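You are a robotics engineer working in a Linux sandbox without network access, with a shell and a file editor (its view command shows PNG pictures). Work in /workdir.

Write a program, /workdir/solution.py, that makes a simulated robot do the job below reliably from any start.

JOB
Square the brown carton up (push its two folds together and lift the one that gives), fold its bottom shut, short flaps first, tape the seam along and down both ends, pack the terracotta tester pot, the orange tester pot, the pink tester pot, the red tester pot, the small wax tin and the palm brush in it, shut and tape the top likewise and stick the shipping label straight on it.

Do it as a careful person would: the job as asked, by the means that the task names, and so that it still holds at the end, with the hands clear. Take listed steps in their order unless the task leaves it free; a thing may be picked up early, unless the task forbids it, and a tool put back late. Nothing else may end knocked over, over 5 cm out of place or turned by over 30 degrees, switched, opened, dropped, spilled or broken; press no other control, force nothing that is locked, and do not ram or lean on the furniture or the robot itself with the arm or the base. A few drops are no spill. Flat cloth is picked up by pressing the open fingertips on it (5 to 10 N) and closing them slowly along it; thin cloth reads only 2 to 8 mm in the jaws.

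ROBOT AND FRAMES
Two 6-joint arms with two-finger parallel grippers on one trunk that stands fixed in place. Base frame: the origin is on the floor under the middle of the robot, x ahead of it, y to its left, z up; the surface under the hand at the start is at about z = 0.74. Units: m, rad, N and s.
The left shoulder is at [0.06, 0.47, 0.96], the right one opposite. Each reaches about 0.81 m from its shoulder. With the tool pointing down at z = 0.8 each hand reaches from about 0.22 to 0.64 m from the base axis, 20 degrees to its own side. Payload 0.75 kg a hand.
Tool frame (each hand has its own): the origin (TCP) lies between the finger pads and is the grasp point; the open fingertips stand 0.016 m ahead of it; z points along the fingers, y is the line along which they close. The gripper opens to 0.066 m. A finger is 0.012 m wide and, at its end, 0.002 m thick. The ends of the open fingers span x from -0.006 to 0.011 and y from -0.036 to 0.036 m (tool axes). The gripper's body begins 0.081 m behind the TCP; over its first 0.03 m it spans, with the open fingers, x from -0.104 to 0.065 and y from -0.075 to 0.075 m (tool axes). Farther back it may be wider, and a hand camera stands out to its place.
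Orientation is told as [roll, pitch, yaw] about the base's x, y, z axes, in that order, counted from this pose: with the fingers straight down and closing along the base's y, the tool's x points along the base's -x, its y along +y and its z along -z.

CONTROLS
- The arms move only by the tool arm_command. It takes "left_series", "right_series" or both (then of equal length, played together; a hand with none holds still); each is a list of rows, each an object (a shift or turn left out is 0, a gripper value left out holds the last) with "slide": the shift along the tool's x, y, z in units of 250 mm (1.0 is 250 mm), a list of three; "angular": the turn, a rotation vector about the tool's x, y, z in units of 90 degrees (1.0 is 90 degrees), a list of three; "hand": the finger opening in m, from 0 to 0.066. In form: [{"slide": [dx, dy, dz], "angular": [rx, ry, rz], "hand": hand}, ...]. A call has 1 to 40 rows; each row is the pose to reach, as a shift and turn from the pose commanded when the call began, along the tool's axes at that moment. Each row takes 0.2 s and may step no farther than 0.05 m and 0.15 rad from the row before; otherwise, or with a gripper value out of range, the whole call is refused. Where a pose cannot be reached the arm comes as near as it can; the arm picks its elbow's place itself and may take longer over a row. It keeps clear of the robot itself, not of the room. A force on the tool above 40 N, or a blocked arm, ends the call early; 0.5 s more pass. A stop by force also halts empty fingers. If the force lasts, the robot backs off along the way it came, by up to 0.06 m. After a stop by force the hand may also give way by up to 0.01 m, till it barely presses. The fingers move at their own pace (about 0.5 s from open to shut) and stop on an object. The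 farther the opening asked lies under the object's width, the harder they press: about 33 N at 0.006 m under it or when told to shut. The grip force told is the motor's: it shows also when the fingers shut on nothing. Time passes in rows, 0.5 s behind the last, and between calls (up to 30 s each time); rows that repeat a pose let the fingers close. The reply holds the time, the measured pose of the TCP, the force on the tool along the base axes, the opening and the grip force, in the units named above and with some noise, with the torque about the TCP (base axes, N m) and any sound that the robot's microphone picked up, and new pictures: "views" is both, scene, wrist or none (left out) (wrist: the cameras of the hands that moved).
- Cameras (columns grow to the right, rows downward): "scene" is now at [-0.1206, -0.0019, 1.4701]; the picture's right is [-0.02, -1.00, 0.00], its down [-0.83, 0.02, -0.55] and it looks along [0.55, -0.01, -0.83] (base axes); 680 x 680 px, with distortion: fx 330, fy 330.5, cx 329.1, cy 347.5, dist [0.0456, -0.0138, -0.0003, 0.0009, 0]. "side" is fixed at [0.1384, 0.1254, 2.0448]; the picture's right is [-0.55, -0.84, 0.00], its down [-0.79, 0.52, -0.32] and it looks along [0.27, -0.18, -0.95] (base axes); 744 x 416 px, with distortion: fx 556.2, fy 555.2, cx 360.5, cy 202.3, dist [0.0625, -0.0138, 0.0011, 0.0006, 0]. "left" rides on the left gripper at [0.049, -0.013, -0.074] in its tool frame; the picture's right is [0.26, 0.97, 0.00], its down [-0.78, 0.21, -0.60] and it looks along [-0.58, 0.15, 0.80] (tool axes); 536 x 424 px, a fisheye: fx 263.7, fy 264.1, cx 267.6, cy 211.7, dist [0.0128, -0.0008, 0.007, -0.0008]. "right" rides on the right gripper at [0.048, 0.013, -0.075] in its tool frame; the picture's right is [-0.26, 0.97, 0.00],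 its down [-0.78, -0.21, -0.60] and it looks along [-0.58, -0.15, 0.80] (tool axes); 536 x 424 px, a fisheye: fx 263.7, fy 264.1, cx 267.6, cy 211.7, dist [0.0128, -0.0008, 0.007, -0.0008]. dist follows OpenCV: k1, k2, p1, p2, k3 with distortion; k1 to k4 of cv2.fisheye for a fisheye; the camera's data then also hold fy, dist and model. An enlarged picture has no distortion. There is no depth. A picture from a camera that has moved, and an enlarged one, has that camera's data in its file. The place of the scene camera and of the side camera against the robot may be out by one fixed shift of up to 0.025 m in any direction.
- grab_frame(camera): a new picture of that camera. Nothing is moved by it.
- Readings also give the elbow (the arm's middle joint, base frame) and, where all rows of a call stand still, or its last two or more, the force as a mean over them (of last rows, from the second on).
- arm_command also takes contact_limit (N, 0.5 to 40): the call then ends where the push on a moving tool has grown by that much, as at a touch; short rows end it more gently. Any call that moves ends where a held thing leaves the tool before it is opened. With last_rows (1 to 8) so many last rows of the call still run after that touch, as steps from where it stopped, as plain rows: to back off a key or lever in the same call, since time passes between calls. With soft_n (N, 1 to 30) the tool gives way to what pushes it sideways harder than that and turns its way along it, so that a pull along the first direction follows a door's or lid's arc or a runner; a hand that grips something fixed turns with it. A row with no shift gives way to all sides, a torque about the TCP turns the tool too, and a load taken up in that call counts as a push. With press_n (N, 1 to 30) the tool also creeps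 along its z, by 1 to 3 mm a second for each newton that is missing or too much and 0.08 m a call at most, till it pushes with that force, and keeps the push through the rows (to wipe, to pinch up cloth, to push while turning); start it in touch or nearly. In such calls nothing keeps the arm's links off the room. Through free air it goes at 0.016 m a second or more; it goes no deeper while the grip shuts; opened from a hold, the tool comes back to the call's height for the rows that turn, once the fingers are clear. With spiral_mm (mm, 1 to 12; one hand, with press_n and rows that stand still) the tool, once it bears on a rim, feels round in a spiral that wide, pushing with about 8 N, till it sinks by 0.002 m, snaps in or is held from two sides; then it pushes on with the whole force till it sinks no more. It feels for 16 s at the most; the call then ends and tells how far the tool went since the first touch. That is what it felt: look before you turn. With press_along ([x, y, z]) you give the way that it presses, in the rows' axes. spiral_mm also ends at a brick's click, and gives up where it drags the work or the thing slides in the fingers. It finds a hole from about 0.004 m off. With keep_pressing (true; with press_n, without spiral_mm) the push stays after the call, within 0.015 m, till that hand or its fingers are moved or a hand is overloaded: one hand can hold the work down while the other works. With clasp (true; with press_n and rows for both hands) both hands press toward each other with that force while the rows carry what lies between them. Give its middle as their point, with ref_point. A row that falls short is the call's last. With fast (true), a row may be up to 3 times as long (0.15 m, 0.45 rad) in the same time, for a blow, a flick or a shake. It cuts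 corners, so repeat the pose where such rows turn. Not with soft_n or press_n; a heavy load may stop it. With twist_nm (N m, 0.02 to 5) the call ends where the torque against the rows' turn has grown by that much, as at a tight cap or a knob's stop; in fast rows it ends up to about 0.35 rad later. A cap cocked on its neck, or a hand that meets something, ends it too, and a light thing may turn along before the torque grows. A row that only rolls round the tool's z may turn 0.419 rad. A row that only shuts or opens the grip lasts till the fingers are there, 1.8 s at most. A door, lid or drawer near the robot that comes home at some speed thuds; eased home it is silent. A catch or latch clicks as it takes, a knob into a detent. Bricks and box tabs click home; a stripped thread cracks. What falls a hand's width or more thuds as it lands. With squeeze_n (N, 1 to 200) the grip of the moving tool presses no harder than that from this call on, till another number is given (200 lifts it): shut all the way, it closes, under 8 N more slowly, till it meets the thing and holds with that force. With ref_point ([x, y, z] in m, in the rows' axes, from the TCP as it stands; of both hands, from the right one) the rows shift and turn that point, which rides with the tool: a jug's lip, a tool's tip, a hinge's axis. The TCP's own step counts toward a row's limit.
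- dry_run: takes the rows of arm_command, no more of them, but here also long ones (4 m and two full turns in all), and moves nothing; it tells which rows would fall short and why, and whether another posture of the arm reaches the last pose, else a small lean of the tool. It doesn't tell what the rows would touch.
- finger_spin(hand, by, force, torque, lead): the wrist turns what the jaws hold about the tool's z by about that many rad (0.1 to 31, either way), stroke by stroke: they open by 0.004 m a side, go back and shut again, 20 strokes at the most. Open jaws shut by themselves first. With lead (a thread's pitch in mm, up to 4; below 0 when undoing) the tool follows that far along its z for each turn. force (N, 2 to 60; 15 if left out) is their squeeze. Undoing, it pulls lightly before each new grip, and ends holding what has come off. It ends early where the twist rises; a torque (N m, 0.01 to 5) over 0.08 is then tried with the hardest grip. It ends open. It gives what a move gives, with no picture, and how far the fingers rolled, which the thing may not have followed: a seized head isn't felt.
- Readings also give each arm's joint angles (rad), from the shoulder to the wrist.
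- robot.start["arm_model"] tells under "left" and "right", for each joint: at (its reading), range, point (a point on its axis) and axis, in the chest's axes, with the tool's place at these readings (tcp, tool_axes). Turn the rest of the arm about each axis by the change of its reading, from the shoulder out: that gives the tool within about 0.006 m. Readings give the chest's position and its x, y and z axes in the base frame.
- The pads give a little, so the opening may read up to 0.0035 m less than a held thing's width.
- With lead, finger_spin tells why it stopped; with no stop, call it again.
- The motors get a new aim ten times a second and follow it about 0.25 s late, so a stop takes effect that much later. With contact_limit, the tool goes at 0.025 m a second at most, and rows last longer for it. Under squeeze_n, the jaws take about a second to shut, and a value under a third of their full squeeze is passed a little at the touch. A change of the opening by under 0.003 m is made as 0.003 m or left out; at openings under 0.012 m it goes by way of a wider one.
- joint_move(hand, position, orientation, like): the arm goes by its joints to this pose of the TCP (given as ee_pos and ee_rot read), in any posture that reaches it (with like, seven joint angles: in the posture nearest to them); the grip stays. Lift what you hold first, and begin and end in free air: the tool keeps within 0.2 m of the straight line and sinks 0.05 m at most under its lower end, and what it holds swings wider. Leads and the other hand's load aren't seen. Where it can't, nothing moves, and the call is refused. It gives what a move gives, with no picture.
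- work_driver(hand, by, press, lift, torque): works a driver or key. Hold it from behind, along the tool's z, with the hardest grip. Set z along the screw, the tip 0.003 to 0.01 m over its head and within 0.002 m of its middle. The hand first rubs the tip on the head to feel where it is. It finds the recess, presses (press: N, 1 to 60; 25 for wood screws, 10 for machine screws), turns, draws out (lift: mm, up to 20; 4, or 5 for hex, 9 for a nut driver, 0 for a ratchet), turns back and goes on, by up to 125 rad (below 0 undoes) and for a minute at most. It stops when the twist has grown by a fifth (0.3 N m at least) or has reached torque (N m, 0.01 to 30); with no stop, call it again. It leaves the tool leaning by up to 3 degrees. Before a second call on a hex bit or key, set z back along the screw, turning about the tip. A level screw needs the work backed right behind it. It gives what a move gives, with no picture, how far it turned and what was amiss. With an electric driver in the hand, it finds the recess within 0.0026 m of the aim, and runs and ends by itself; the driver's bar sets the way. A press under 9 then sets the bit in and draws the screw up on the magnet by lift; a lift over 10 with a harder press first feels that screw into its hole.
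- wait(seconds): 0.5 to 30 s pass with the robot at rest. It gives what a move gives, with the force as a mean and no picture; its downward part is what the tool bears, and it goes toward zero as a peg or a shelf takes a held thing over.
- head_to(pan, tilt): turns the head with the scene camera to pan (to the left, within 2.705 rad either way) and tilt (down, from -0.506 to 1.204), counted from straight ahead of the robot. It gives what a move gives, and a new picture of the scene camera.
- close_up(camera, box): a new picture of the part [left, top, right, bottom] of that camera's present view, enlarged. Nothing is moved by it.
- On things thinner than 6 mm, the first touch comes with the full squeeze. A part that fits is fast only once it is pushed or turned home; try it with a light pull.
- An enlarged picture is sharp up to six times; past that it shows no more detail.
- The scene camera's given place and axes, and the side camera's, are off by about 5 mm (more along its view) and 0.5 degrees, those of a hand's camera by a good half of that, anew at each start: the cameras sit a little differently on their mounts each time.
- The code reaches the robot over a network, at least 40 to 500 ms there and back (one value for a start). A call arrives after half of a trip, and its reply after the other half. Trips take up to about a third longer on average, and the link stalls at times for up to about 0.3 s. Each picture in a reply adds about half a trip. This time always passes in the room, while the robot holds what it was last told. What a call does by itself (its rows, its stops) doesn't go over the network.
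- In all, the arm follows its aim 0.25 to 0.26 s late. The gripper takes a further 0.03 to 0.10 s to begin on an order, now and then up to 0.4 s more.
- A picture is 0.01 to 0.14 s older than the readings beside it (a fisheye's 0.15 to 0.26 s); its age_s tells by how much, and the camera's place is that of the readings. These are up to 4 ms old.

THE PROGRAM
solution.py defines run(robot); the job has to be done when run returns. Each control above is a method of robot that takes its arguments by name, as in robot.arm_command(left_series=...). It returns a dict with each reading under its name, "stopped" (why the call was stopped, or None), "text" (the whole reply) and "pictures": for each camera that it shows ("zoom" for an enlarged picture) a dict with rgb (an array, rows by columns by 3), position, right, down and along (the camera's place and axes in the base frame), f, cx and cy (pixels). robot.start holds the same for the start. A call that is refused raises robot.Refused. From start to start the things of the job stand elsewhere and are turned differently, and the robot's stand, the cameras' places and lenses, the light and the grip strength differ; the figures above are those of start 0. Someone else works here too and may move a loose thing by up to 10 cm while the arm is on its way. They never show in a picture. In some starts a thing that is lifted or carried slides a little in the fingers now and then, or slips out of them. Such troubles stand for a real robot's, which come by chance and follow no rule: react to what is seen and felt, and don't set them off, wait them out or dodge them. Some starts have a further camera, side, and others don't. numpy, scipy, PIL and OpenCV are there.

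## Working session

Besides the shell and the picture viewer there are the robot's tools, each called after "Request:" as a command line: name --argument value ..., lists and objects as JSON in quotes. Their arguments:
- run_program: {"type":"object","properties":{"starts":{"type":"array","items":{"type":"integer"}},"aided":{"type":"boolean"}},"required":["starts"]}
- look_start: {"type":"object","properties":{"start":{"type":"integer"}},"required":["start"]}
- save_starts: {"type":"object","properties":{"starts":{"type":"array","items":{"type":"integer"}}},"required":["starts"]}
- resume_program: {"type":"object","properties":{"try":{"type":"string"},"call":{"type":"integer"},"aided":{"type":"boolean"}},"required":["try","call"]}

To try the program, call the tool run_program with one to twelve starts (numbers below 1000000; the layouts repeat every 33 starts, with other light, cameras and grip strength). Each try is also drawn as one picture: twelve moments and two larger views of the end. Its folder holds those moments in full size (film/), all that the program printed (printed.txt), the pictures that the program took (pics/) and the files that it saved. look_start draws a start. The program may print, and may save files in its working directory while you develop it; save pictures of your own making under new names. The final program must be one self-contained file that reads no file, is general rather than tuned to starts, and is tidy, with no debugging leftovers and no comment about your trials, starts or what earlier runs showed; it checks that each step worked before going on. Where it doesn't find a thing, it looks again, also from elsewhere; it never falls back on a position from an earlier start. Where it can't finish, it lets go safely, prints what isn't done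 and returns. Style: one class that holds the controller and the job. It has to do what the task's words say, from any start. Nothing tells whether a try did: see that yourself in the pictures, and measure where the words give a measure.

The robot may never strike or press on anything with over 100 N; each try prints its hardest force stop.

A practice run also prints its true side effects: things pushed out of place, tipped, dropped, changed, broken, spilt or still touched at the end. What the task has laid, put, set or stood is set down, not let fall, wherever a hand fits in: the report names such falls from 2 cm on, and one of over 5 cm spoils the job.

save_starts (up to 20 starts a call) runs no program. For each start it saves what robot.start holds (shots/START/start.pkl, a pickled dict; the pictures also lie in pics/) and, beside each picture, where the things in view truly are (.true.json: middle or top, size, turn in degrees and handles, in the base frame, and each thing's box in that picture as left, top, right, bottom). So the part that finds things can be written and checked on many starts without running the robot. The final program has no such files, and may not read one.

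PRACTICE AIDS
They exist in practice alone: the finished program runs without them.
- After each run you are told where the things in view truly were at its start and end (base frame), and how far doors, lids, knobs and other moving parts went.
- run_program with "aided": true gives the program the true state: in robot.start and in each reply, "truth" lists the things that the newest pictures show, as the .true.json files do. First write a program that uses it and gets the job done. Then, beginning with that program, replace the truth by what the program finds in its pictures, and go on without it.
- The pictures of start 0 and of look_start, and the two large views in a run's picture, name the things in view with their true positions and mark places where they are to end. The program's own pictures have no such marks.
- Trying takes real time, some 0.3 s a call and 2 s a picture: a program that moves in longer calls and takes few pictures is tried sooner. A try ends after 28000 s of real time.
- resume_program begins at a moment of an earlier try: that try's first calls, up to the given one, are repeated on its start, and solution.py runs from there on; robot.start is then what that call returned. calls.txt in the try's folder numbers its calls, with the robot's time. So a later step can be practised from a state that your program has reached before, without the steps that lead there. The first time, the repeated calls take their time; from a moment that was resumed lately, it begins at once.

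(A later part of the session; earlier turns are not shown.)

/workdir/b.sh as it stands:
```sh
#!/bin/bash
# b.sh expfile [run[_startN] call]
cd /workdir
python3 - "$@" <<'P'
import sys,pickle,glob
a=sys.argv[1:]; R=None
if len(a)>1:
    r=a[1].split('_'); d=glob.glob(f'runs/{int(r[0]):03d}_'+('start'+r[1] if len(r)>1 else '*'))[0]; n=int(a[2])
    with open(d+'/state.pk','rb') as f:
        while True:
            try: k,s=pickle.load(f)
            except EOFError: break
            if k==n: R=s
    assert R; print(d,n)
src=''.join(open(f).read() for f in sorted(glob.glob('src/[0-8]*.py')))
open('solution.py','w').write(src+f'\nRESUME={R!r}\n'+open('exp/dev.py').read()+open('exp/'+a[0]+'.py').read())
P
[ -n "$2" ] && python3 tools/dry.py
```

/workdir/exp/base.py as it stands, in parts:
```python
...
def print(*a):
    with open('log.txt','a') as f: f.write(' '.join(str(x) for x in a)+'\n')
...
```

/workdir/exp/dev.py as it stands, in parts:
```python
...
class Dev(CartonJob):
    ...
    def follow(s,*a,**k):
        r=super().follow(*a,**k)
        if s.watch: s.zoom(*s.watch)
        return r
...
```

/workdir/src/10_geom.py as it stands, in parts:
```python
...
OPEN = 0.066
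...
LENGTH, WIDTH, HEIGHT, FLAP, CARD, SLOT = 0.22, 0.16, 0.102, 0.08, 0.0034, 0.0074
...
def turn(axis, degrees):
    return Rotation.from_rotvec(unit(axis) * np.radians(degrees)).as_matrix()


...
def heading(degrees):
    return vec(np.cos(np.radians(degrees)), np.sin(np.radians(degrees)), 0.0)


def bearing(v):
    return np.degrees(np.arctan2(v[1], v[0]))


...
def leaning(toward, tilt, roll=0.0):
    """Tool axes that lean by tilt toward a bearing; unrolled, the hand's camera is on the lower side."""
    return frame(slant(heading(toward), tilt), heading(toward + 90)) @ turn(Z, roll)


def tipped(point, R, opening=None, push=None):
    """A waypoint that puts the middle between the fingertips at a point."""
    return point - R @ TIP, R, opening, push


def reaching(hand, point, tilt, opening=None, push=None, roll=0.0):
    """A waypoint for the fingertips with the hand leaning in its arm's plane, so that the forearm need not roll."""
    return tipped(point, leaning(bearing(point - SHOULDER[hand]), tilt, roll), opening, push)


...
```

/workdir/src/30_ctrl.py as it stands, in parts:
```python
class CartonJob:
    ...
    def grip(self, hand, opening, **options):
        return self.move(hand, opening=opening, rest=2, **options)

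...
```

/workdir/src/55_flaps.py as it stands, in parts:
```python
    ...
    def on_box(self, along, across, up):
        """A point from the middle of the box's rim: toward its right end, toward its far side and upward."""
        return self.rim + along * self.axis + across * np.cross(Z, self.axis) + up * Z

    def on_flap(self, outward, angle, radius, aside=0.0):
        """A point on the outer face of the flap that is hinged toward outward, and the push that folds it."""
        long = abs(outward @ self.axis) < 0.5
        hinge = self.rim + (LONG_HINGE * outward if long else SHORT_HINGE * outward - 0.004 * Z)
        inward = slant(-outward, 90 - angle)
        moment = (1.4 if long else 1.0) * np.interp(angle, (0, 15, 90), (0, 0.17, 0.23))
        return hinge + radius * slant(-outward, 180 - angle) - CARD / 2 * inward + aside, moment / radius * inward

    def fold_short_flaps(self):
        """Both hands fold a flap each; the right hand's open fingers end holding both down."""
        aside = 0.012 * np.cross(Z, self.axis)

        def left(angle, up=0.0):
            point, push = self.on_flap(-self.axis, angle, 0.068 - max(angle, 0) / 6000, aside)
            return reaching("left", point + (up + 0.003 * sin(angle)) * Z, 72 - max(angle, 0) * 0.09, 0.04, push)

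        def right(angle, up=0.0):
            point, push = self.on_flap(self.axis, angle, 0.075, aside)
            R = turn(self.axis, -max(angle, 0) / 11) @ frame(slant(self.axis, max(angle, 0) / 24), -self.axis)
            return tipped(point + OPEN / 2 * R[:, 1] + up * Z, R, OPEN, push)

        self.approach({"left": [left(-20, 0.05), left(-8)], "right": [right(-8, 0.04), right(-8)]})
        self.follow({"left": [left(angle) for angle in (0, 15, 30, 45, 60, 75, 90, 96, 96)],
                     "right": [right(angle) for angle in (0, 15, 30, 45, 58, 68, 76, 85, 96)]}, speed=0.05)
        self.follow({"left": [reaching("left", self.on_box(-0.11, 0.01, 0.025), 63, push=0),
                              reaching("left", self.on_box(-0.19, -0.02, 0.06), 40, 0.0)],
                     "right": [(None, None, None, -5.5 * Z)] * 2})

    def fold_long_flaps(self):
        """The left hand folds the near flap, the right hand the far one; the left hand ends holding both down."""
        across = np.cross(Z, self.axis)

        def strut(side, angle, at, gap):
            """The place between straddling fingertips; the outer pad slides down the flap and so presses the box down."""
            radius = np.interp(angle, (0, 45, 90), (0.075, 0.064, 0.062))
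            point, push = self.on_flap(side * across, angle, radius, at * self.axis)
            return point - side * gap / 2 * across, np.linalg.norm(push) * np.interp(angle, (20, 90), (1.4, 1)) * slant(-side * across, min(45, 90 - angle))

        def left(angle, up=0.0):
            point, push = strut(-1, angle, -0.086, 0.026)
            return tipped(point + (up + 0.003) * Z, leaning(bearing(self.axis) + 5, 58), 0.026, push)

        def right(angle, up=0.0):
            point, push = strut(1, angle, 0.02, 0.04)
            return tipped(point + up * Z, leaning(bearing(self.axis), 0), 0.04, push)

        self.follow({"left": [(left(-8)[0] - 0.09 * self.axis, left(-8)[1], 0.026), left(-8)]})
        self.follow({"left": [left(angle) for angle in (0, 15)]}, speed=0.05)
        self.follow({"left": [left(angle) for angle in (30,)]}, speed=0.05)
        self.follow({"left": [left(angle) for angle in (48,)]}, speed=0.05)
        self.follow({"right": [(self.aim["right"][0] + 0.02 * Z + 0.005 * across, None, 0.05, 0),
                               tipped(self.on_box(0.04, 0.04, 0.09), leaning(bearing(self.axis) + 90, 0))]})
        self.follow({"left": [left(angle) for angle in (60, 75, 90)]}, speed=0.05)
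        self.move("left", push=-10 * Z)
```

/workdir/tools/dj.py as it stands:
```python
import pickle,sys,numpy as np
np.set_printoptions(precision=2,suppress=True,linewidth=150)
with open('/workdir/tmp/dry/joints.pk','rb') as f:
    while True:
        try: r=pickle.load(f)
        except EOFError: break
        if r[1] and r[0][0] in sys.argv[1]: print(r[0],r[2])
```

View /workdir/tmp/m.png

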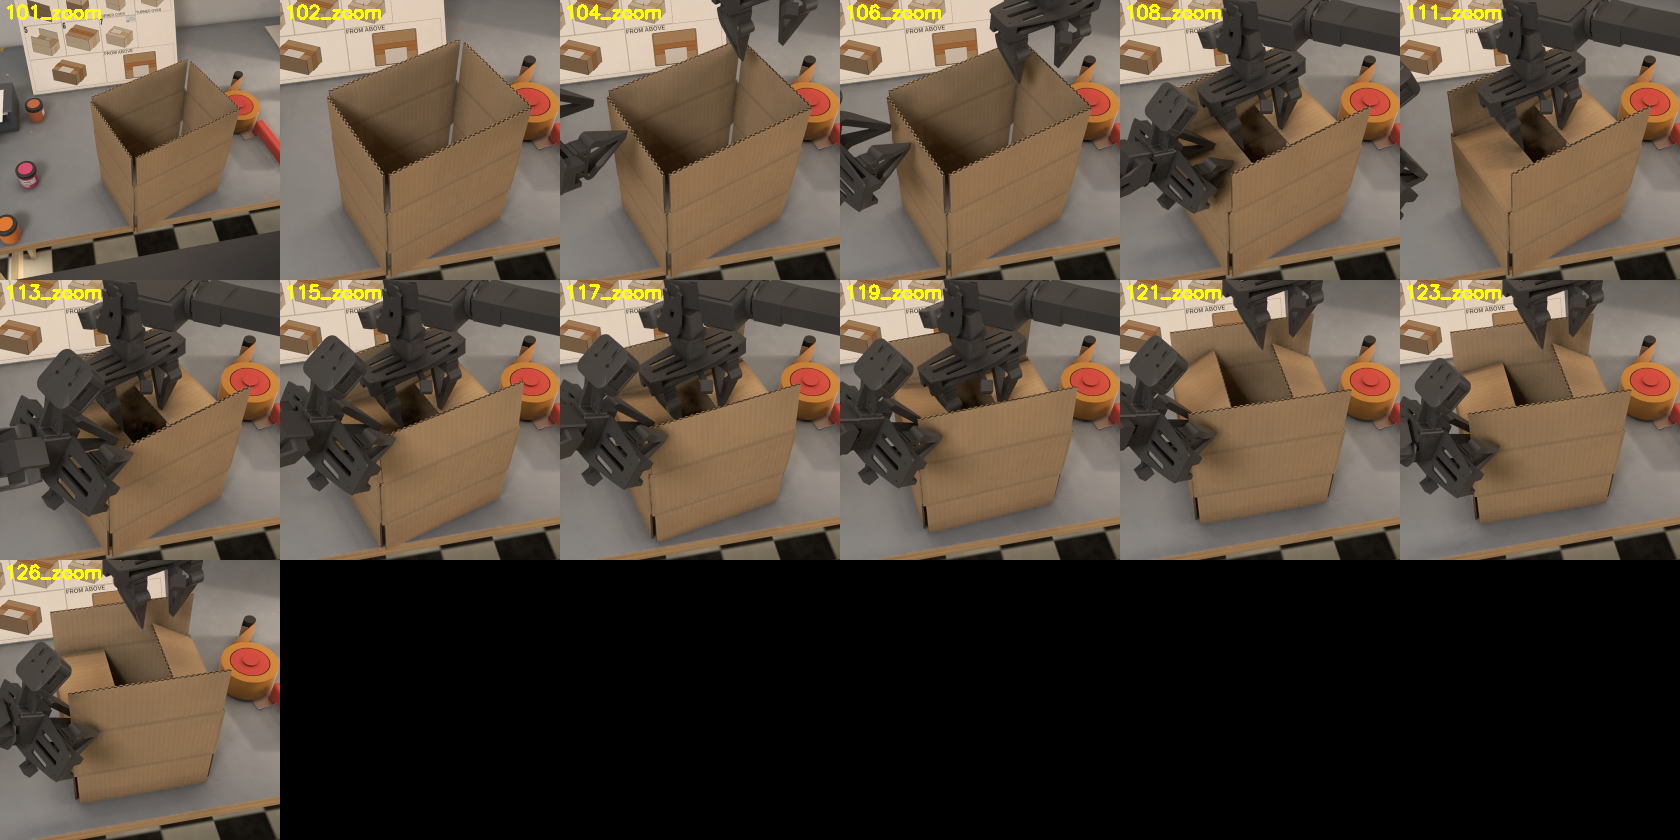

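```bash
cd /workdir
python3 - <<'E'
p='/workdir/src/55_flaps.py'; s=open(p).read()
s=s.replace("-max(angle, 0) / 11)","-max(angle, 0) / 14)").replace("max(angle, 0) / 24)","max(angle, 0) / 16)").replace("aside = 0.012","aside = 0.02")
s=s.replace('''                              reaching("left", self.on_box(-0.19, -0.02, 0.06), 40, 0.0)],''','''                              reaching("left", self.on_box(-0.17, -0.02, 0.06), 80, 0.03)],''')
s=s[:s.index("    def fold_long_flaps")]+'''    def fold_long_flaps(self):
        """The left hand turns the near flap by its corner, the right hand pushes the far one and then both shut."""
        across, upright = np.cross(Z, self.axis), leaning(bearing(self.axis), 0)

        def left(angle, back=0.0, opening=None, push=None):
            R = turn(self.axis, -angle) @ leaning(bearing(self.axis), 80)
            point = self.on_flap(-across, angle, 0.064, -0.086 * self.axis)[0] + CARD / 2 * R[:, 1]
            return tipped(point - back * R[:, 2], R, opening, push)

        def right(angle, up=0.0):
            point, push = self.on_flap(across, angle, np.interp(angle, (0, 60, 90), (0.073, 0.066, 0.05)), -0.01 * self.axis)
            return tipped(point - OPEN / 2 * across + up * Z, upright, OPEN, push)

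        self.follow({"left": [left(0, 0.05, 0.03), left(0)]}, speed=0.1)
        self.grip("left", 0.0)
        self.follow({"left": [left(angle, push=-3 * Z) for angle in (15, 30)]}, speed=0.05)
        self.follow({"left": [left(angle, push=-3 * Z) for angle in (45, 55)]}, speed=0.05)
        self.follow({"right": [(self.aim["right"][0] + 0.02 * Z + 0.008 * across, None, 0.05, 0),
                               tipped(self.on_box(0.02, 0.04, 0.1), leaning(bearing(self.axis) + 90, 0))],
                     "left": [left(60), left(65)]})
        self.follow({"right": [right(-8, 0.03), right(-8)]})
        for angles in ((0, 15, 30), (45, 60, 68)):
            steps = [right(angle) for angle in angles]
            self.follow({"right": steps, "left": [left(65, push=-3 * Z - step[3] * [1, 1, 0] * 0.7) for step in steps]}, speed=0.05)
        self.follow({"left": [left(65, 0, 0.012, 0), left(65, 0.004), left(65, 0.06)]}, speed=0.08)
        self.follow({"right": [tipped(self.on_box(-0.01, 0, 0.002), upright, OPEN, -12 * Z)]}, speed=0.04)
'''
open(p,'w').write(s)
E
python3 -c "
exec(open('/workdir/src/10_geom.py').read())
ax=heading(-70); print((turn(ax,-30)@Z)@np.cross(Z,ax), leaning(-70,80)[:,1]@np.cross(Z,ax))"; ./b.sh e34 38 73;  python3 tools/dj.py l
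```

```text
0.5 1.0
runs/038_start22 73
DRY #79: hands 21 mm apart [('left', [0, 20, 16]), ('right', [-3, 37, 9])]
DRY #81: hands 20 mm apart [('left', [0, -20, 16]), ('right', [25, 54, -44])]
DRY #89: hands 29 mm apart [('left', [0, 2, 16]), ('right', [28, 58, -59])]
DRY t=33 ok
left [-1.03  0.15  1.9   0.02 -0.18 -0.03]
left [-1.04  0.27  1.91  0.02 -0.3  -0.03]
left [-1.05  0.55  1.61  0.02 -0.08 -0.03]
left [-1.09  0.16  2.19  0.01 -0.63 -0.03]
left [-1.21  0.37  1.85  0.05 -0.48 -0.07]
left [-1.21  0.37  1.85  0.05 -0.48 -0.07]
left [-1.06  0.42  1.84  0.45 -0.57 -0.89]
left [-0.98  0.5   1.83  0.59 -0.72 -1.4 ]
left [-0.96  0.54  1.82  0.61 -0.79 -1.56]
left [-0.94  0.54  1.82  0.58 -0.78 -1.56]
left [-0.95  0.54  1.82  0.59 -0.79 -1.56]
left [-0.9   0.39  2.06  0.62 -0.92 -1.53]
```

```bash
cd /workdir && cat src/55_flaps.py && cat exp/e34.py && cat b.sh l.sh
```

```text
    # ------------------------------------------------------------------ folding the flaps

    def on_box(self, along, across, up):
        """A point from the middle of the box's rim: toward its right end, toward its far side and upward."""
        return self.rim + along * self.axis + across * np.cross(Z, self.axis) + up * Z

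    def on_flap(self, outward, angle, radius, aside=0.0):
        """A point on the outer face of the flap that is hinged toward outward, and the push that folds it."""
        long = abs(outward @ self.axis) < 0.5
        hinge = self.rim + (LONG_HINGE * outward if long else SHORT_HINGE * outward - 0.004 * Z)
        inward = slant(-outward, 90 - angle)
        moment = (1.4 if long else 1.0) * np.interp(angle, (0, 15, 90), (0, 0.17, 0.23))
        return hinge + radius * slant(-outward, 180 - angle) - CARD / 2 * inward + aside, moment / radius * inward

    def fold_short_flaps(self):
        """Both hands fold a flap each; the right hand's open fingers end holding both down."""
        aside = 0.02 * np.cross(Z, self.axis)

        def left(angle, up=0.0):
            point, push = self.on_flap(-self.axis, angle, 0.068 - max(angle, 0) / 6000, aside)
            return reaching("left", point + (up + 0.003 * sin(angle)) * Z, 72 - max(angle, 0) * 0.09, 0.04, push)

        def right(angle, up=0.0):
            point, push = self.on_flap(self.axis, angle, 0.075, aside)
            R = turn(self.axis, -max(angle, 0) / 14) @ frame(slant(self.axis, max(angle, 0) / 16), -self.axis)
            return tipped(point + OPEN / 2 * R[:, 1] + up * Z, R, OPEN, push)

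        self.approach({"left": [left(-20, 0.05), left(-8)], "right": [right(-8, 0.04), right(-8)]})
        self.follow({"left": [left(angle) for angle in (0, 15, 30, 45, 60, 75, 90, 96, 96)],
                     "right": [right(angle) for angle in (0, 15, 30, 45, 58, 68, 76, 85, 96)]}, speed=0.05)
        self.follow({"left": [reaching("left", self.on_box(-0.11, 0.01, 0.025), 63, push=0),
                              reaching("left", self.on_box(-0.17, -0.02, 0.06), 80, 0.03)],
                     "right": [(None, None, None, -5.5 * Z)] * 2})

    def fold_long_flaps(self):
        """The left hand turns the near flap by its corner, the right hand pushes the far one and then both shut."""
        across, upright = np.cross(Z, self.axis), leaning(bearing(self.axis), 0)

        def left(angle, back=0.0, opening=None, push=None):
            R = turn(self.axis, -angle) @ leaning(bearing(self.axis), 80)
            point = self.on_flap(-across, angle, 0.064, -0.086 * self.axis)[0] + CARD / 2 * R[:, 1]
            return tipped(point - back * R[:, 2], R, opening, push)

        def right(angle, up=0.0):
            point, push = self.on_flap(across, angle, np.interp(angle, (0, 60, 90), (0.073, 0.066, 0.05)), -0.01 * self.axis)
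            return tipped(point - OPEN / 2 * across + up * Z, upright, OPEN, push)

        self.follow({"left": [left(0, 0.05, 0.03), left(0)]}, speed=0.1)
        self.grip("left", 0.0)
        self.follow({"left": [left(angle, push=-3 * Z) for angle in (15, 30)]}, speed=0.05)
        self.follow({"left": [left(angle, push=-3 * Z) for angle in (45, 55)]}, speed=0.05)
        self.follow({"right": [(self.aim["right"][0] + 0.02 * Z + 0.008 * across, None, 0.05, 0),
                               tipped(self.on_box(0.02, 0.04, 0.1), leaning(bearing(self.axis) + 90, 0))],
                     "left": [left(60), left(65)]})
        self.follow({"right": [right(-8, 0.03), right(-8)]})
        for angles in ((0, 15, 30), (45, 60, 68)):
            steps = [right(angle) for angle in angles]
            self.follow({"right": steps, "left": [left(65, push=-3 * Z - step[3] * [1, 1, 0] * 0.7) for step in steps]}, speed=0.05)
        self.follow({"left": [left(65, 0, 0.012, 0), left(65, 0.004), left(65, 0.06)]}, speed=0.08)
        self.follow({"right": [tipped(self.on_box(-0.01, 0, 0.002), upright, OPEN, -12 * Z)]}, speed=0.04)
def script(b):
    b.watch=(vec(.38,-.15,.92),.4); self=b
    b.rim,b.axis=vec(.383,-.156,.922),heading(-70)
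    b.zoom(*b.watch); setbox(b)
    b.fold_short_flaps(); setbox(b)
    b.fold_long_flaps(); setbox(b)
#!/bin/bash
# b.sh expfile [run[_startN] call]
cd /workdir
python3 - "$@" <<'P'
import sys,pickle,glob
a=sys.argv[1:]; R=None
if len(a)>1:
    r=a[1].split('_'); d=glob.glob(f'runs/{int(r[0]):03d}_'+('start'+r[1] if len(r)>1 else '*'))[0]; n=int(a[2])
    with open(d+'/state.pk','rb') as f:
        while True:
            try: k,s=pickle.load(f)
            except EOFError: break
            if k==n: R=s
    assert R; print(d,n)
src=''.join(open(f).read() for f in sorted(glob.glob('src/[0-8]*.py')))
open('solution.py','w').write(src+f'\nRESUME={R!r}\n'+open('exp/dev.py').read()+open('exp/'+a[0]+'.py').read())
P
[ -n "$2" ] && python3 tools/dry.py
#!/bin/bash
# l.sh [width] [tail]: logs of the newest run
cd /workdir; n=$(ls runs | tail -1 | cut -c1-3)
for d in runs/${n}_*; do echo "== $d"; cut -c1-${1:-190} $d/log.txt | tail -${2:-200}; done
```

```bash
cd /workdir && cat src/10_geom.py src/30_ctrl.py
```

```text
"""Makes up a flat carton, tapes it, packs it and labels it with two arms."""
import itertools

import cv2
import numpy as np
from scipy.optimize import least_squares
from scipy.spatial.transform import Rotation

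X, Y, Z = np.eye(3)
HANDS = ("left", "right")
TOOL_DOWN = np.diag([-1.0, 1.0, -1.0])

# The arm: shoulder places, link lengths, joint ranges and joint stiffness (N m / rad).
SHOULDER = {"left": np.array([0.06, 0.47, 0.96]), "right": np.array([0.06, -0.47, 0.96])}
UPPER_ARM = np.array([0.0595, 0.0, 0.3])
FOREARM, WRIST_TO_TCP = 0.3, 0.1998
JOINT_RANGE = np.array([[-3.054, 3.054], [-1.815, 1.221], [0.2, 3.106],
                        [-3.054, 3.054], [-1.832, 2.199], [-3.054, 3.054]])
JOINT_STIFFNESS = np.array([60.0, 265.0, 227.0, 10.4, 37.0, 10.4])
TIP = np.array([0.0045, 0.0, 0.016])
OPEN = 0.066
JOINT_SIGN = {"left": np.array([-1, 1, 1, -1, 1, -1]), "right": np.ones(6)}
FINGER_END = np.array([[0.0149, 0.043, -0.009], [0.009, 0.035, 0.016], [0.009, 0.0328, 0.016],
                       [-0.0002, 0.0328, 0.016], [-0.0051, 0.033, -0.009]])
HAND_CAMERA = np.array([0.049, 0.0, -0.074])
PARKED = {"left": (np.array([0.3, 0.42, 1.0]), TOOL_DOWN), "right": (np.array([0.28, -0.52, 1.0]), TOOL_DOWN)}
HEAD_PAN, HEAD_TILT = -0.2, 0.9

# The table and the carton.
TABLE = 0.74
LENGTH, WIDTH, HEIGHT, FLAP, CARD, SLOT = 0.22, 0.16, 0.102, 0.08, 0.0034, 0.0074
FLAT_TOP, SHORT_HINGE, LONG_HINGE = 0.0122, 0.1117, 0.0817
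CLASP_LEAN = 40
TURNING_PLACE = np.array([0.38, -0.02, 0.97])


def vec(*values):
    return np.array(values, float)


def unit(v):
    return np.asarray(v, float) / np.linalg.norm(v)


def sin(degrees):
    return np.sin(np.radians(degrees))


def cos(degrees):
    return np.cos(np.radians(degrees))


def turn(axis, degrees):
    return Rotation.from_rotvec(unit(axis) * np.radians(degrees)).as_matrix()


def rotvec(R):
    return Rotation.from_matrix(R).as_rotvec()


def heading(degrees):
    return vec(np.cos(np.radians(degrees)), np.sin(np.radians(degrees)), 0.0)


def bearing(v):
    return np.degrees(np.arctan2(v[1], v[0]))


def wrap(degrees, period=360.0):
    return (degrees + period / 2) % period - period / 2


def frame(z, y):
    """Tool axes with the fingers along z that close as nearly as possible along y."""
    z = unit(z)
    y = unit(np.asarray(y, float) - z * (z @ y))
    return np.stack([np.cross(y, z), y, z], axis=1)


def slant(toward, degrees):
    """The direction that leans from straight down toward a level direction."""
    return np.sin(np.radians(degrees)) * unit(toward) - np.cos(np.radians(degrees)) * Z


def leaning(toward, tilt, roll=0.0):
    """Tool axes that lean by tilt toward a bearing; unrolled, the hand's camera is on the lower side."""
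    return frame(slant(heading(toward), tilt), heading(toward + 90)) @ turn(Z, roll)


def tipped(point, R, opening=None, push=None):
    """A waypoint that puts the middle between the fingertips at a point."""
    return point - R @ TIP, R, opening, push


def reaching(hand, point, tilt, opening=None, push=None, roll=0.0):
    """A waypoint for the fingertips with the hand leaning in its arm's plane, so that the forearm need not roll."""
    return tipped(point, leaning(bearing(point - SHOULDER[hand]), tilt, roll), opening, push)


def about_y(a):
    return np.array([[np.cos(a), 0, np.sin(a)], [0, 1, 0], [-np.sin(a), 0, np.cos(a)]])


def about_z(a):
    return np.array([[np.cos(a), -np.sin(a), 0], [np.sin(a), np.cos(a), 0], [0, 0, 1]])


def arm_chain(hand, q):
    """Pose of the TCP, and a point on and the direction of each joint's axis."""
    upper = about_z(q[0]) @ about_y(q[1])
    fore = upper @ about_y(q[2])
    rolled = fore @ about_z(q[3])
    R = rolled @ about_y(q[4]) @ about_z(q[5])
    elbow = SHOULDER[hand] + upper @ UPPER_ARM
    wrist = elbow + FOREARM * fore[:, 2]
    points = np.array([SHOULDER[hand], SHOULDER[hand], elbow, wrist, wrist, wrist])
    axes = np.array([Z, upper[:, 1], upper[:, 1], fore[:, 2], rolled[:, 1], R[:, 2]])
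    return wrist + WRIST_TO_TCP * R[:, 2], R, points, axes


def postures(hand, p, R):
    """The joint angles (elbow up, wrist bent either way) for a pose of the TCP; none beyond the reach."""
    w = p - WRIST_TO_TCP * R[:, 2] - SHOULDER[hand]
    upper, lean = np.linalg.norm(UPPER_ARM), np.arctan2(UPPER_ARM[0], UPPER_ARM[2])
    cosine = (w @ w - upper ** 2 - FOREARM ** 2) / (2 * upper * FOREARM)
    if abs(cosine) > 1:
        return []
    bend = np.arccos(cosine)
    waist = np.arctan2(w[1], w[0])
    rise = np.arctan2(np.hypot(w[0], w[1]), w[2]) - np.arctan2(FOREARM * np.sin(bend), upper + FOREARM * cosine)
    M = (about_z(waist) @ about_y(rise + bend)).T @ R
    return [vec(waist, rise - lean, bend + lean, np.arctan2(way * M[1, 2], way * M[0, 2]),
                way * np.arccos(np.clip(M[2, 2], -1, 1)), np.arctan2(way * M[2, 1], -way * M[2, 0])) for way in (1, -1)]


def arm_joints(hand, p, R, near):
    """The joint angles for a pose that follow on from others without a jump; None beyond the reach."""
    found = [near + wrap(q - near, 2 * np.pi) for q in postures(hand, p, R)]
    return min(found, key=lambda q: np.abs(q - near).sum(), default=None)


def joint_margin(q):
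    """How far (rad) the joints stay from their ends; negative beyond them."""
    if q is None:
        return -1.0
    return min(np.min(q - JOINT_RANGE[:, 0]), np.min(JOINT_RANGE[:, 1] - q), q[2] - 0.45)


def path_margin(hand, q, path):
    """The least margin of the joints, and of the wrist from being straight, along waypoints."""
    least = 1.0
    for (p0, R0, *_), (p1, R1, *_) in zip(path[:1] + path, path):
        twist = rotvec(R0.T @ R1)
        count = int(max(np.linalg.norm(p1 - p0) / 0.04, np.linalg.norm(twist) / 0.2)) + 1
        for t in np.linspace(0, 1, count + 1)[1:]:
            q = arm_joints(hand, p0 + t * (p1 - p0), R0 @ Rotation.from_rotvec(t * twist).as_matrix(), q)
            if q is None:
                return -1.0
            least = min(least, joint_margin(q), 0.05 + abs(q[4]) / 2)
    return least


def joint_lag(hand, q, way, force, torque):
    """How far the soft joints rest from their command: sag, a load on the tool, and friction against their way."""
    p, R, points, axes = arm_chain(hand, q)

    def lever(point, pull=-Z):
        return np.einsum("ij,ij->i", np.cross(point - points, pull), axes)

    tool, wrist, elbow = lever(p), lever(points[3]), lever(points[2])
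    g1, g2 = tool[1] + (wrist[1] + elbow[1]) / 2, tool[2] + wrist[2] / 2
    sag = vec(0, 22 * g1 + 0.7, 21 * g2, 85 * tool[3], 15 * tool[4] + 0.7, 0) / 1000
    friction = vec(5, 10.7 * abs(g1) + 3.1, 7 * abs(g2) + 4.7, 2.3, 3.3, 4.7) / 1000
    extra = (lever(p + R @ TIP, force) + axes @ torque) / JOINT_STIFFNESS
    return sag + extra - way * friction

class CartonJob:
    """The controller of the two arms and the steps of the job."""

    def __init__(self, robot):
        self.robot = robot
        self.now = robot.start
        self.offsets = {hand: np.zeros(6) for hand in HANDS}
        self.mounts = {camera: np.zeros(6) for camera in HANDS + ("scene",)}
        self.aim = {hand: self.pose(hand) for hand in HANDS}
        self.sent = dict(self.aim)
        self.q = {hand: self.joints(hand) for hand in HANDS}
        self.way = {hand: np.zeros(6) for hand in HANDS}
        self.push = {hand: np.zeros(3) for hand in HANDS}
        self.trim = {hand: np.zeros(3) for hand in HANDS}

    # ------------------------------------------------------------------ moving

    def call(self, name, **arguments):
        reply = getattr(self.robot, name)(**arguments)
        if "left_ee_pos" in reply:
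            self.now = reply
        return reply

    def take_hold(self):
        """Commands each hand to where it is, so that the commanded pose is known."""
        for hand in HANDS:
            self.start_afresh(hand)
            self.call("joint_move", hand=hand, position=list(self.now[hand + "_ee_pos"]),
                      orientation=list(self.now[hand + "_ee_rot"]))

    def start_afresh(self, hand):
        self.aim[hand], self.sent[hand] = self.pose(hand), self.read_pose(hand)
        self.q[hand] = self.joints(hand) + self.offsets[hand]
        self.way[hand], self.push[hand], self.trim[hand] = np.zeros(6), np.zeros(3), np.zeros(3)

    def joints(self, hand):
        return np.delete(self.now[hand + "_joint angles"], 2) * JOINT_SIGN[hand]

    def read_pose(self, hand):
        angles = self.now[hand + "_ee_rot"]
        return vec(*self.now[hand + "_ee_pos"]), Rotation.from_euler("xyz", angles).as_matrix() @ TOOL_DOWN

    def pose(self, hand):
        """Where the TCP truly is."""
        (p, R), (twist, shift) = self.read_pose(hand), misplacement(hand, self.joints(hand), self.offsets[hand])
        return twist @ p + shift, twist @ R

    def opening(self, hand):
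        return self.now[hand + "_opening"]

    def held_back(self, hand, point=TIP):
        """How far a point of the tool rests from where it was sent."""
        (p, R), (aim_p, aim_R) = self.pose(hand), self.aim[hand]
        return p + R @ point - aim_p - aim_R @ point

    def rows_for(self, paths, speed, spin):
        """Cuts the hands' waypoints (place, axes, opening, push; None keeps) into rows that are played together."""
        rows = {hand: [] for hand in paths}
        at = {hand: (*self.aim[hand], None, self.push[hand]) for hand in paths}
        for points in zip(*paths.values()):
            legs, count = {}, 1
            for hand, point in zip(paths, points):
                p, R, opening, push = (*point, None, None)[:4]
                p = at[hand][0] if p is None else np.asarray(p, float)
                R = at[hand][1] if R is None else R
                push = at[hand][3] if push is None else push + np.zeros(3)
                legs[hand] = (p - at[hand][0], rotvec(at[hand][1].T @ R), opening, push - at[hand][3])
                count = max(count, np.linalg.norm(legs[hand][0]) / min(0.2 * speed, 0.034),
                            np.linalg.norm(legs[hand][1]) / min(0.2 * spin, 0.105), np.linalg.norm(legs[hand][3]) / 2)
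            count = int(np.ceil(count - 1e-6))
            for hand, (shift, twist, opening, more) in legs.items():
                p, R, _, push = at[hand]
                rows[hand] += [(p + t * shift, R @ Rotation.from_rotvec(t * twist).as_matrix(), opening, push + t * more)
                               for t in np.linspace(0, 1, count + 1)[1:]]
                at[hand] = rows[hand][-1]
        return rows

    def led_rows(self, hand, rows):
        """The poses to command so that the lagging joints arrive at the rows."""
        q, way, led = self.q[hand], self.way[hand], []
        for p, R, _, push in rows:
            nxt = arm_joints(hand, p, R, q)
            if joint_margin(nxt) < min(0.01, joint_margin(q)):
                raise RuntimeError(f"the {hand} hand can't reach {np.round(p, 3)} (joints {nxt})")
            way, q = np.clip(way + (nxt - q) / 0.002, -1, 1), nxt
            ask = q - self.offsets[hand] - joint_lag(hand, q, way, -push, np.zeros(3))
            p, R = arm_chain(hand, ask)[:2]
            led.append((p + self.trim[hand], R, way, q))
        return led

    def play(self, rows, **options):
        """Sends the rows; False where the robot stopped short."""
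        led = {hand: self.led_rows(hand, rows[hand]) for hand in rows}
        total, first = len(next(iter(rows.values()))), 0
        while first < total:
            last = min(total, first + 40)
            for hand in rows:
                turned = [np.linalg.norm(rotvec(self.sent[hand][1].T @ R)) for _, R, *_ in led[hand][first:last]]
                last = min([last] + [first + k for k, angle in enumerate(turned) if angle > 2.8])
            series = {}
            for hand in rows:
                p0, R0 = self.sent[hand]
                series[hand + "_series"] = [
                    {"slide": (R0.T @ (p - p0) / 0.25).tolist(), "angular": (rotvec(R0.T @ R) / (np.pi / 2)).tolist(),
                     **({} if row[2] is None else {"hand": float(row[2])})}
                    for (p, R, *_), row in zip(led[hand][first:last], rows[hand][first:last])]
            reply = self.call("arm_command", **series, **options)
            if reply["stopped"] or "out of reach" in reply["text"]:
                for hand in rows:
                    self.start_afresh(hand)
                return False
            for hand in rows:
                self.aim[hand], self.push[hand] = rows[hand][last - 1][:2], rows[hand][last - 1][3]
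                self.sent[hand], (self.way[hand], self.q[hand]) = led[hand][last - 1][:2], led[hand][last - 1][2:]
            first = last
        return True

    def follow(self, paths, speed=0.15, spin=0.5, rest=0, **options):
        rows = self.rows_for(paths, speed, spin)
        return self.play({hand: series + series[-1:] * rest for hand, series in rows.items()}, **options)

    def make_up(self, *hands, most=0.02, axes=(1, 1, 1)):
        """Commands hands farther by as much as a load holds them back, until they let go of it."""
        for hand in hands:
            self.trim[hand] = np.clip(self.trim[hand] - np.clip(self.held_back(hand), -0.01, 0.01) * axes, -most, most)
        return self.follow({hand: [(None, None)] for hand in hands}, rest=1)

    def ease(self, *hands):
        for hand in hands:
            self.trim[hand] = np.zeros(3)

    def move(self, hand, p=None, R=None, opening=None, push=None, **options):
        return self.follow({hand: [(p, R, opening, push)]}, **options)

    def shift(self, hand, by, **options):
        return self.move(hand, self.aim[hand][0] + by, **options)

    def grip(self, hand, opening, **options):
        return self.move(hand, opening=opening, rest=2, **options)

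    def posture_for(self, hand, path):
        """The joint angles at a path's first waypoint from which the arm follows it best, and how well."""
        rated = [(min(path_margin(hand, q, path), 0.3) - 0.01 * np.abs(q - self.q[hand]).sum(), q)
                 for q in postures(hand, *path[0][:2])]
        return max(rated, key=lambda entry: entry[0], default=(-1.0, None))

    def best_of(self, hand, paths):
        return max(paths, key=lambda path: self.posture_for(hand, path)[0])

    def swing(self, paths, opening=None, speed=0.2):
        """Takes hands through free air to the first waypoints of their paths, evenly in their joints."""
        ends = {hand: self.posture_for(hand, path)[1] for hand, path in paths.items()}
        if any(joint_margin(q) < 0.01 for q in ends.values()):
            raise RuntimeError("a pose is out of reach")
        count = max(1, int(np.ceil(max(np.abs(q - self.q[hand]).max() for hand, q in ends.items()) / 0.08)))
        steps = {hand: [] for hand in paths}
        for hand, end in ends.items():
            for t in np.linspace(0, 1, count + 1)[1:]:
                q = self.q[hand] + t * (end - self.q[hand])
                p, R = arm_chain(hand, q)[:2]
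                sunk = self.aim[hand][0][2] + t * (paths[hand][0][0][2] - self.aim[hand][0][2]) - p[2]
                for raised in postures(hand, p + max(sunk, 0) * Z, R)[:1]:
                    q[:3] = raised[:3] if joint_margin(np.r_[raised[:3], q[3:]]) > 0.01 else q[:3]
                steps[hand].append((*arm_chain(hand, q)[:2], opening))
        done = self.follow(steps, speed=speed, spin=0.6)
        for hand, end in ends.items():
            if done and np.abs(self.joints(hand) + self.offsets[hand] - end).max() > 0.5:
                self.untwist(hand, end)
        return done

    def untwist(self, hand, q):
        """Has the arm take the posture that was meant."""
        p, R = self.sent[hand]
        self.call("joint_move", hand=hand, position=p.tolist(), like=np.insert(q * JOINT_SIGN[hand], 2, 0).tolist(),
                  orientation=Rotation.from_matrix(R @ TOOL_DOWN).as_euler("xyz").tolist())
        self.q[hand] = q

    def approach(self, paths, opening=None, **options):
        """Swings to the paths' first waypoints and follows the others."""
        return self.swing(paths, opening) and self.follow({hand: path[1:] for hand, path in paths.items()}, **options)
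```

Request:
resume_program --try "038_start22" --call 73 --aided true

```text
start 22: the program ran to its end; ended at 255 s after 29 calls; force stops 0; side effects: kit carton back bottom is still touched; kit carton front bottom is still touched; picture: runs/050_start22/film.png
truly, at the start (base frame, m): brown carton middle [0.48, -0.005, 0.742], turned -90.0 degrees; terracotta tester pot middle [0.656, 0.117, 0.766], turned 44.0 degrees; brown carton inside top [0.435, -0.005, 0.823], turned -90.0 degrees; orange tester pot middle [0.316, 0.181, 0.766], turned 121.0 degrees; pink tester pot middle [0.449, 0.139, 0.766], turned -119.0 degrees; red tester pot middle [0.467, 0.268, 0.766], turned -69.0 degrees; small wax tin middle [0.548, 0.328, 0.754], turned -126.0 degrees; palm brush middle [0.35, 0.31, 0.771], turned 65.0 degrees; shipping label middle [0.64, 0.225, 0.815], turned -90.0 degrees; brown carton left bottom flap middle [0.393, 0.025, 0.748], turned to 0.0 degrees (shut 90.0, open 0.0); brown carton front bottom flap middle [0.389, -0.005, 0.742], turned to 0.0 degrees (shut 90.0, open 0.0); brown carton left wall middle [0.48, 0.025, 0.748], turned to 2.0 degrees (shut 90.0, open 0.0); brown carton back bottom flap middle [0.389, -0.165, 0.751], turned to 0.0 degrees (shut 90.0, open 0.0); brown carton back wall middle [0.48, -0.165, 0.751], turned to 178.0 degrees (shut 90.0, open 0.0); brown carton left top flap middle [0.567, 0.025, 0.748], turned to 0.0 degrees (shut 90.0, open 0.0); brown carton front top flap middle [0.571, -0.005, 0.742], turned to 0.0 degrees (shut 90.0, open 0.0)
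truly, at the end (base frame, m): brown carton middle [0.312, -0.182, 0.871], turned -69.0 degrees; terracotta tester pot middle [0.656, 0.117, 0.766], turned 44.0 degrees; brown carton inside top [0.388, -0.153, 0.916], turned -69.0 degrees; orange tester pot middle [0.316, 0.181, 0.766], turned 121.0 degrees; pink tester pot middle [0.449, 0.139, 0.766], turned -119.0 degrees; red tester pot middle [0.467, 0.268, 0.766], turned -69.0 degrees; small wax tin middle [0.548, 0.328, 0.754], turned -126.0 degrees; palm brush middle [0.35, 0.31, 0.771], turned 65.0 degrees; shipping label middle [0.64, 0.225, 0.815], turned -90.0 degrees; brown carton front bottom flap middle [0.35, -0.168, 0.923], turned to 88.6 degrees (shut 90.0, open 0.0); brown carton back bottom flap middle [0.427, -0.139, 0.923], turned to 88.5 degrees (shut 90.0, open 0.0); brown carton left bottom flap middle [0.363, -0.087, 0.918], turned to 89.6 degrees (shut 90.0, open 0.0); brown carton right bottom flap middle [0.414, -0.22, 0.918], turned to 89.6 degrees (shut 90.0, open 0.0); brown carton left wall middle [0.349, -0.049, 0.871], turned to 89.7 degrees (shut 90.0, open 0.0); brown carton back wall middle [0.465, -0.124, 0.871], turned to 90.3 degrees (shut 90.0, open 0.0); brown carton right wall middle [0.428, -0.258, 0.871], turned to 89.7 degrees (shut 90.0, open 0.0)
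truly, parts that move: brown carton left bottom flap turns from 90 (shut) to 0 (open) degrees: 0 at the start, 0 to 100.7 on the way, 89.6 at the end; brown carton front bottom flap turns from 90 (shut) to 0 (open) degrees: 0 at the start, -0.9 to 88.6 on the way, 88.6 at the end; brown carton left wall turns from 90 (shut) to 0 (open) degrees: 2 at the start, 2 to 90.4 on the way, 89.7 at the end; brown carton back bottom flap turns from 90 (shut) to 0 (open) degrees: 0 at the start, 0 to 88.5 on the way, 88.5 at the end; brown carton back wall turns from 90 (shut) to 0 (open) degrees: 178 at the start, 89.6 to 178 on the way, 90.3 at the end; brown carton left top flap turns from 90 (shut) to 0 (open) degrees: 0 at the start, 0 to 0 on the way, -0 at the end; brown carton front top flap turns from 90 (shut) to 0 (open) degrees: 0 at the start, 0 to 0 on the way, 0 at the end; brown carton right bottom flap turns from 90 (shut) to 0 (open) degrees: 0 at the start, 0 to 98.4 on the way, 89.6 at the end
```

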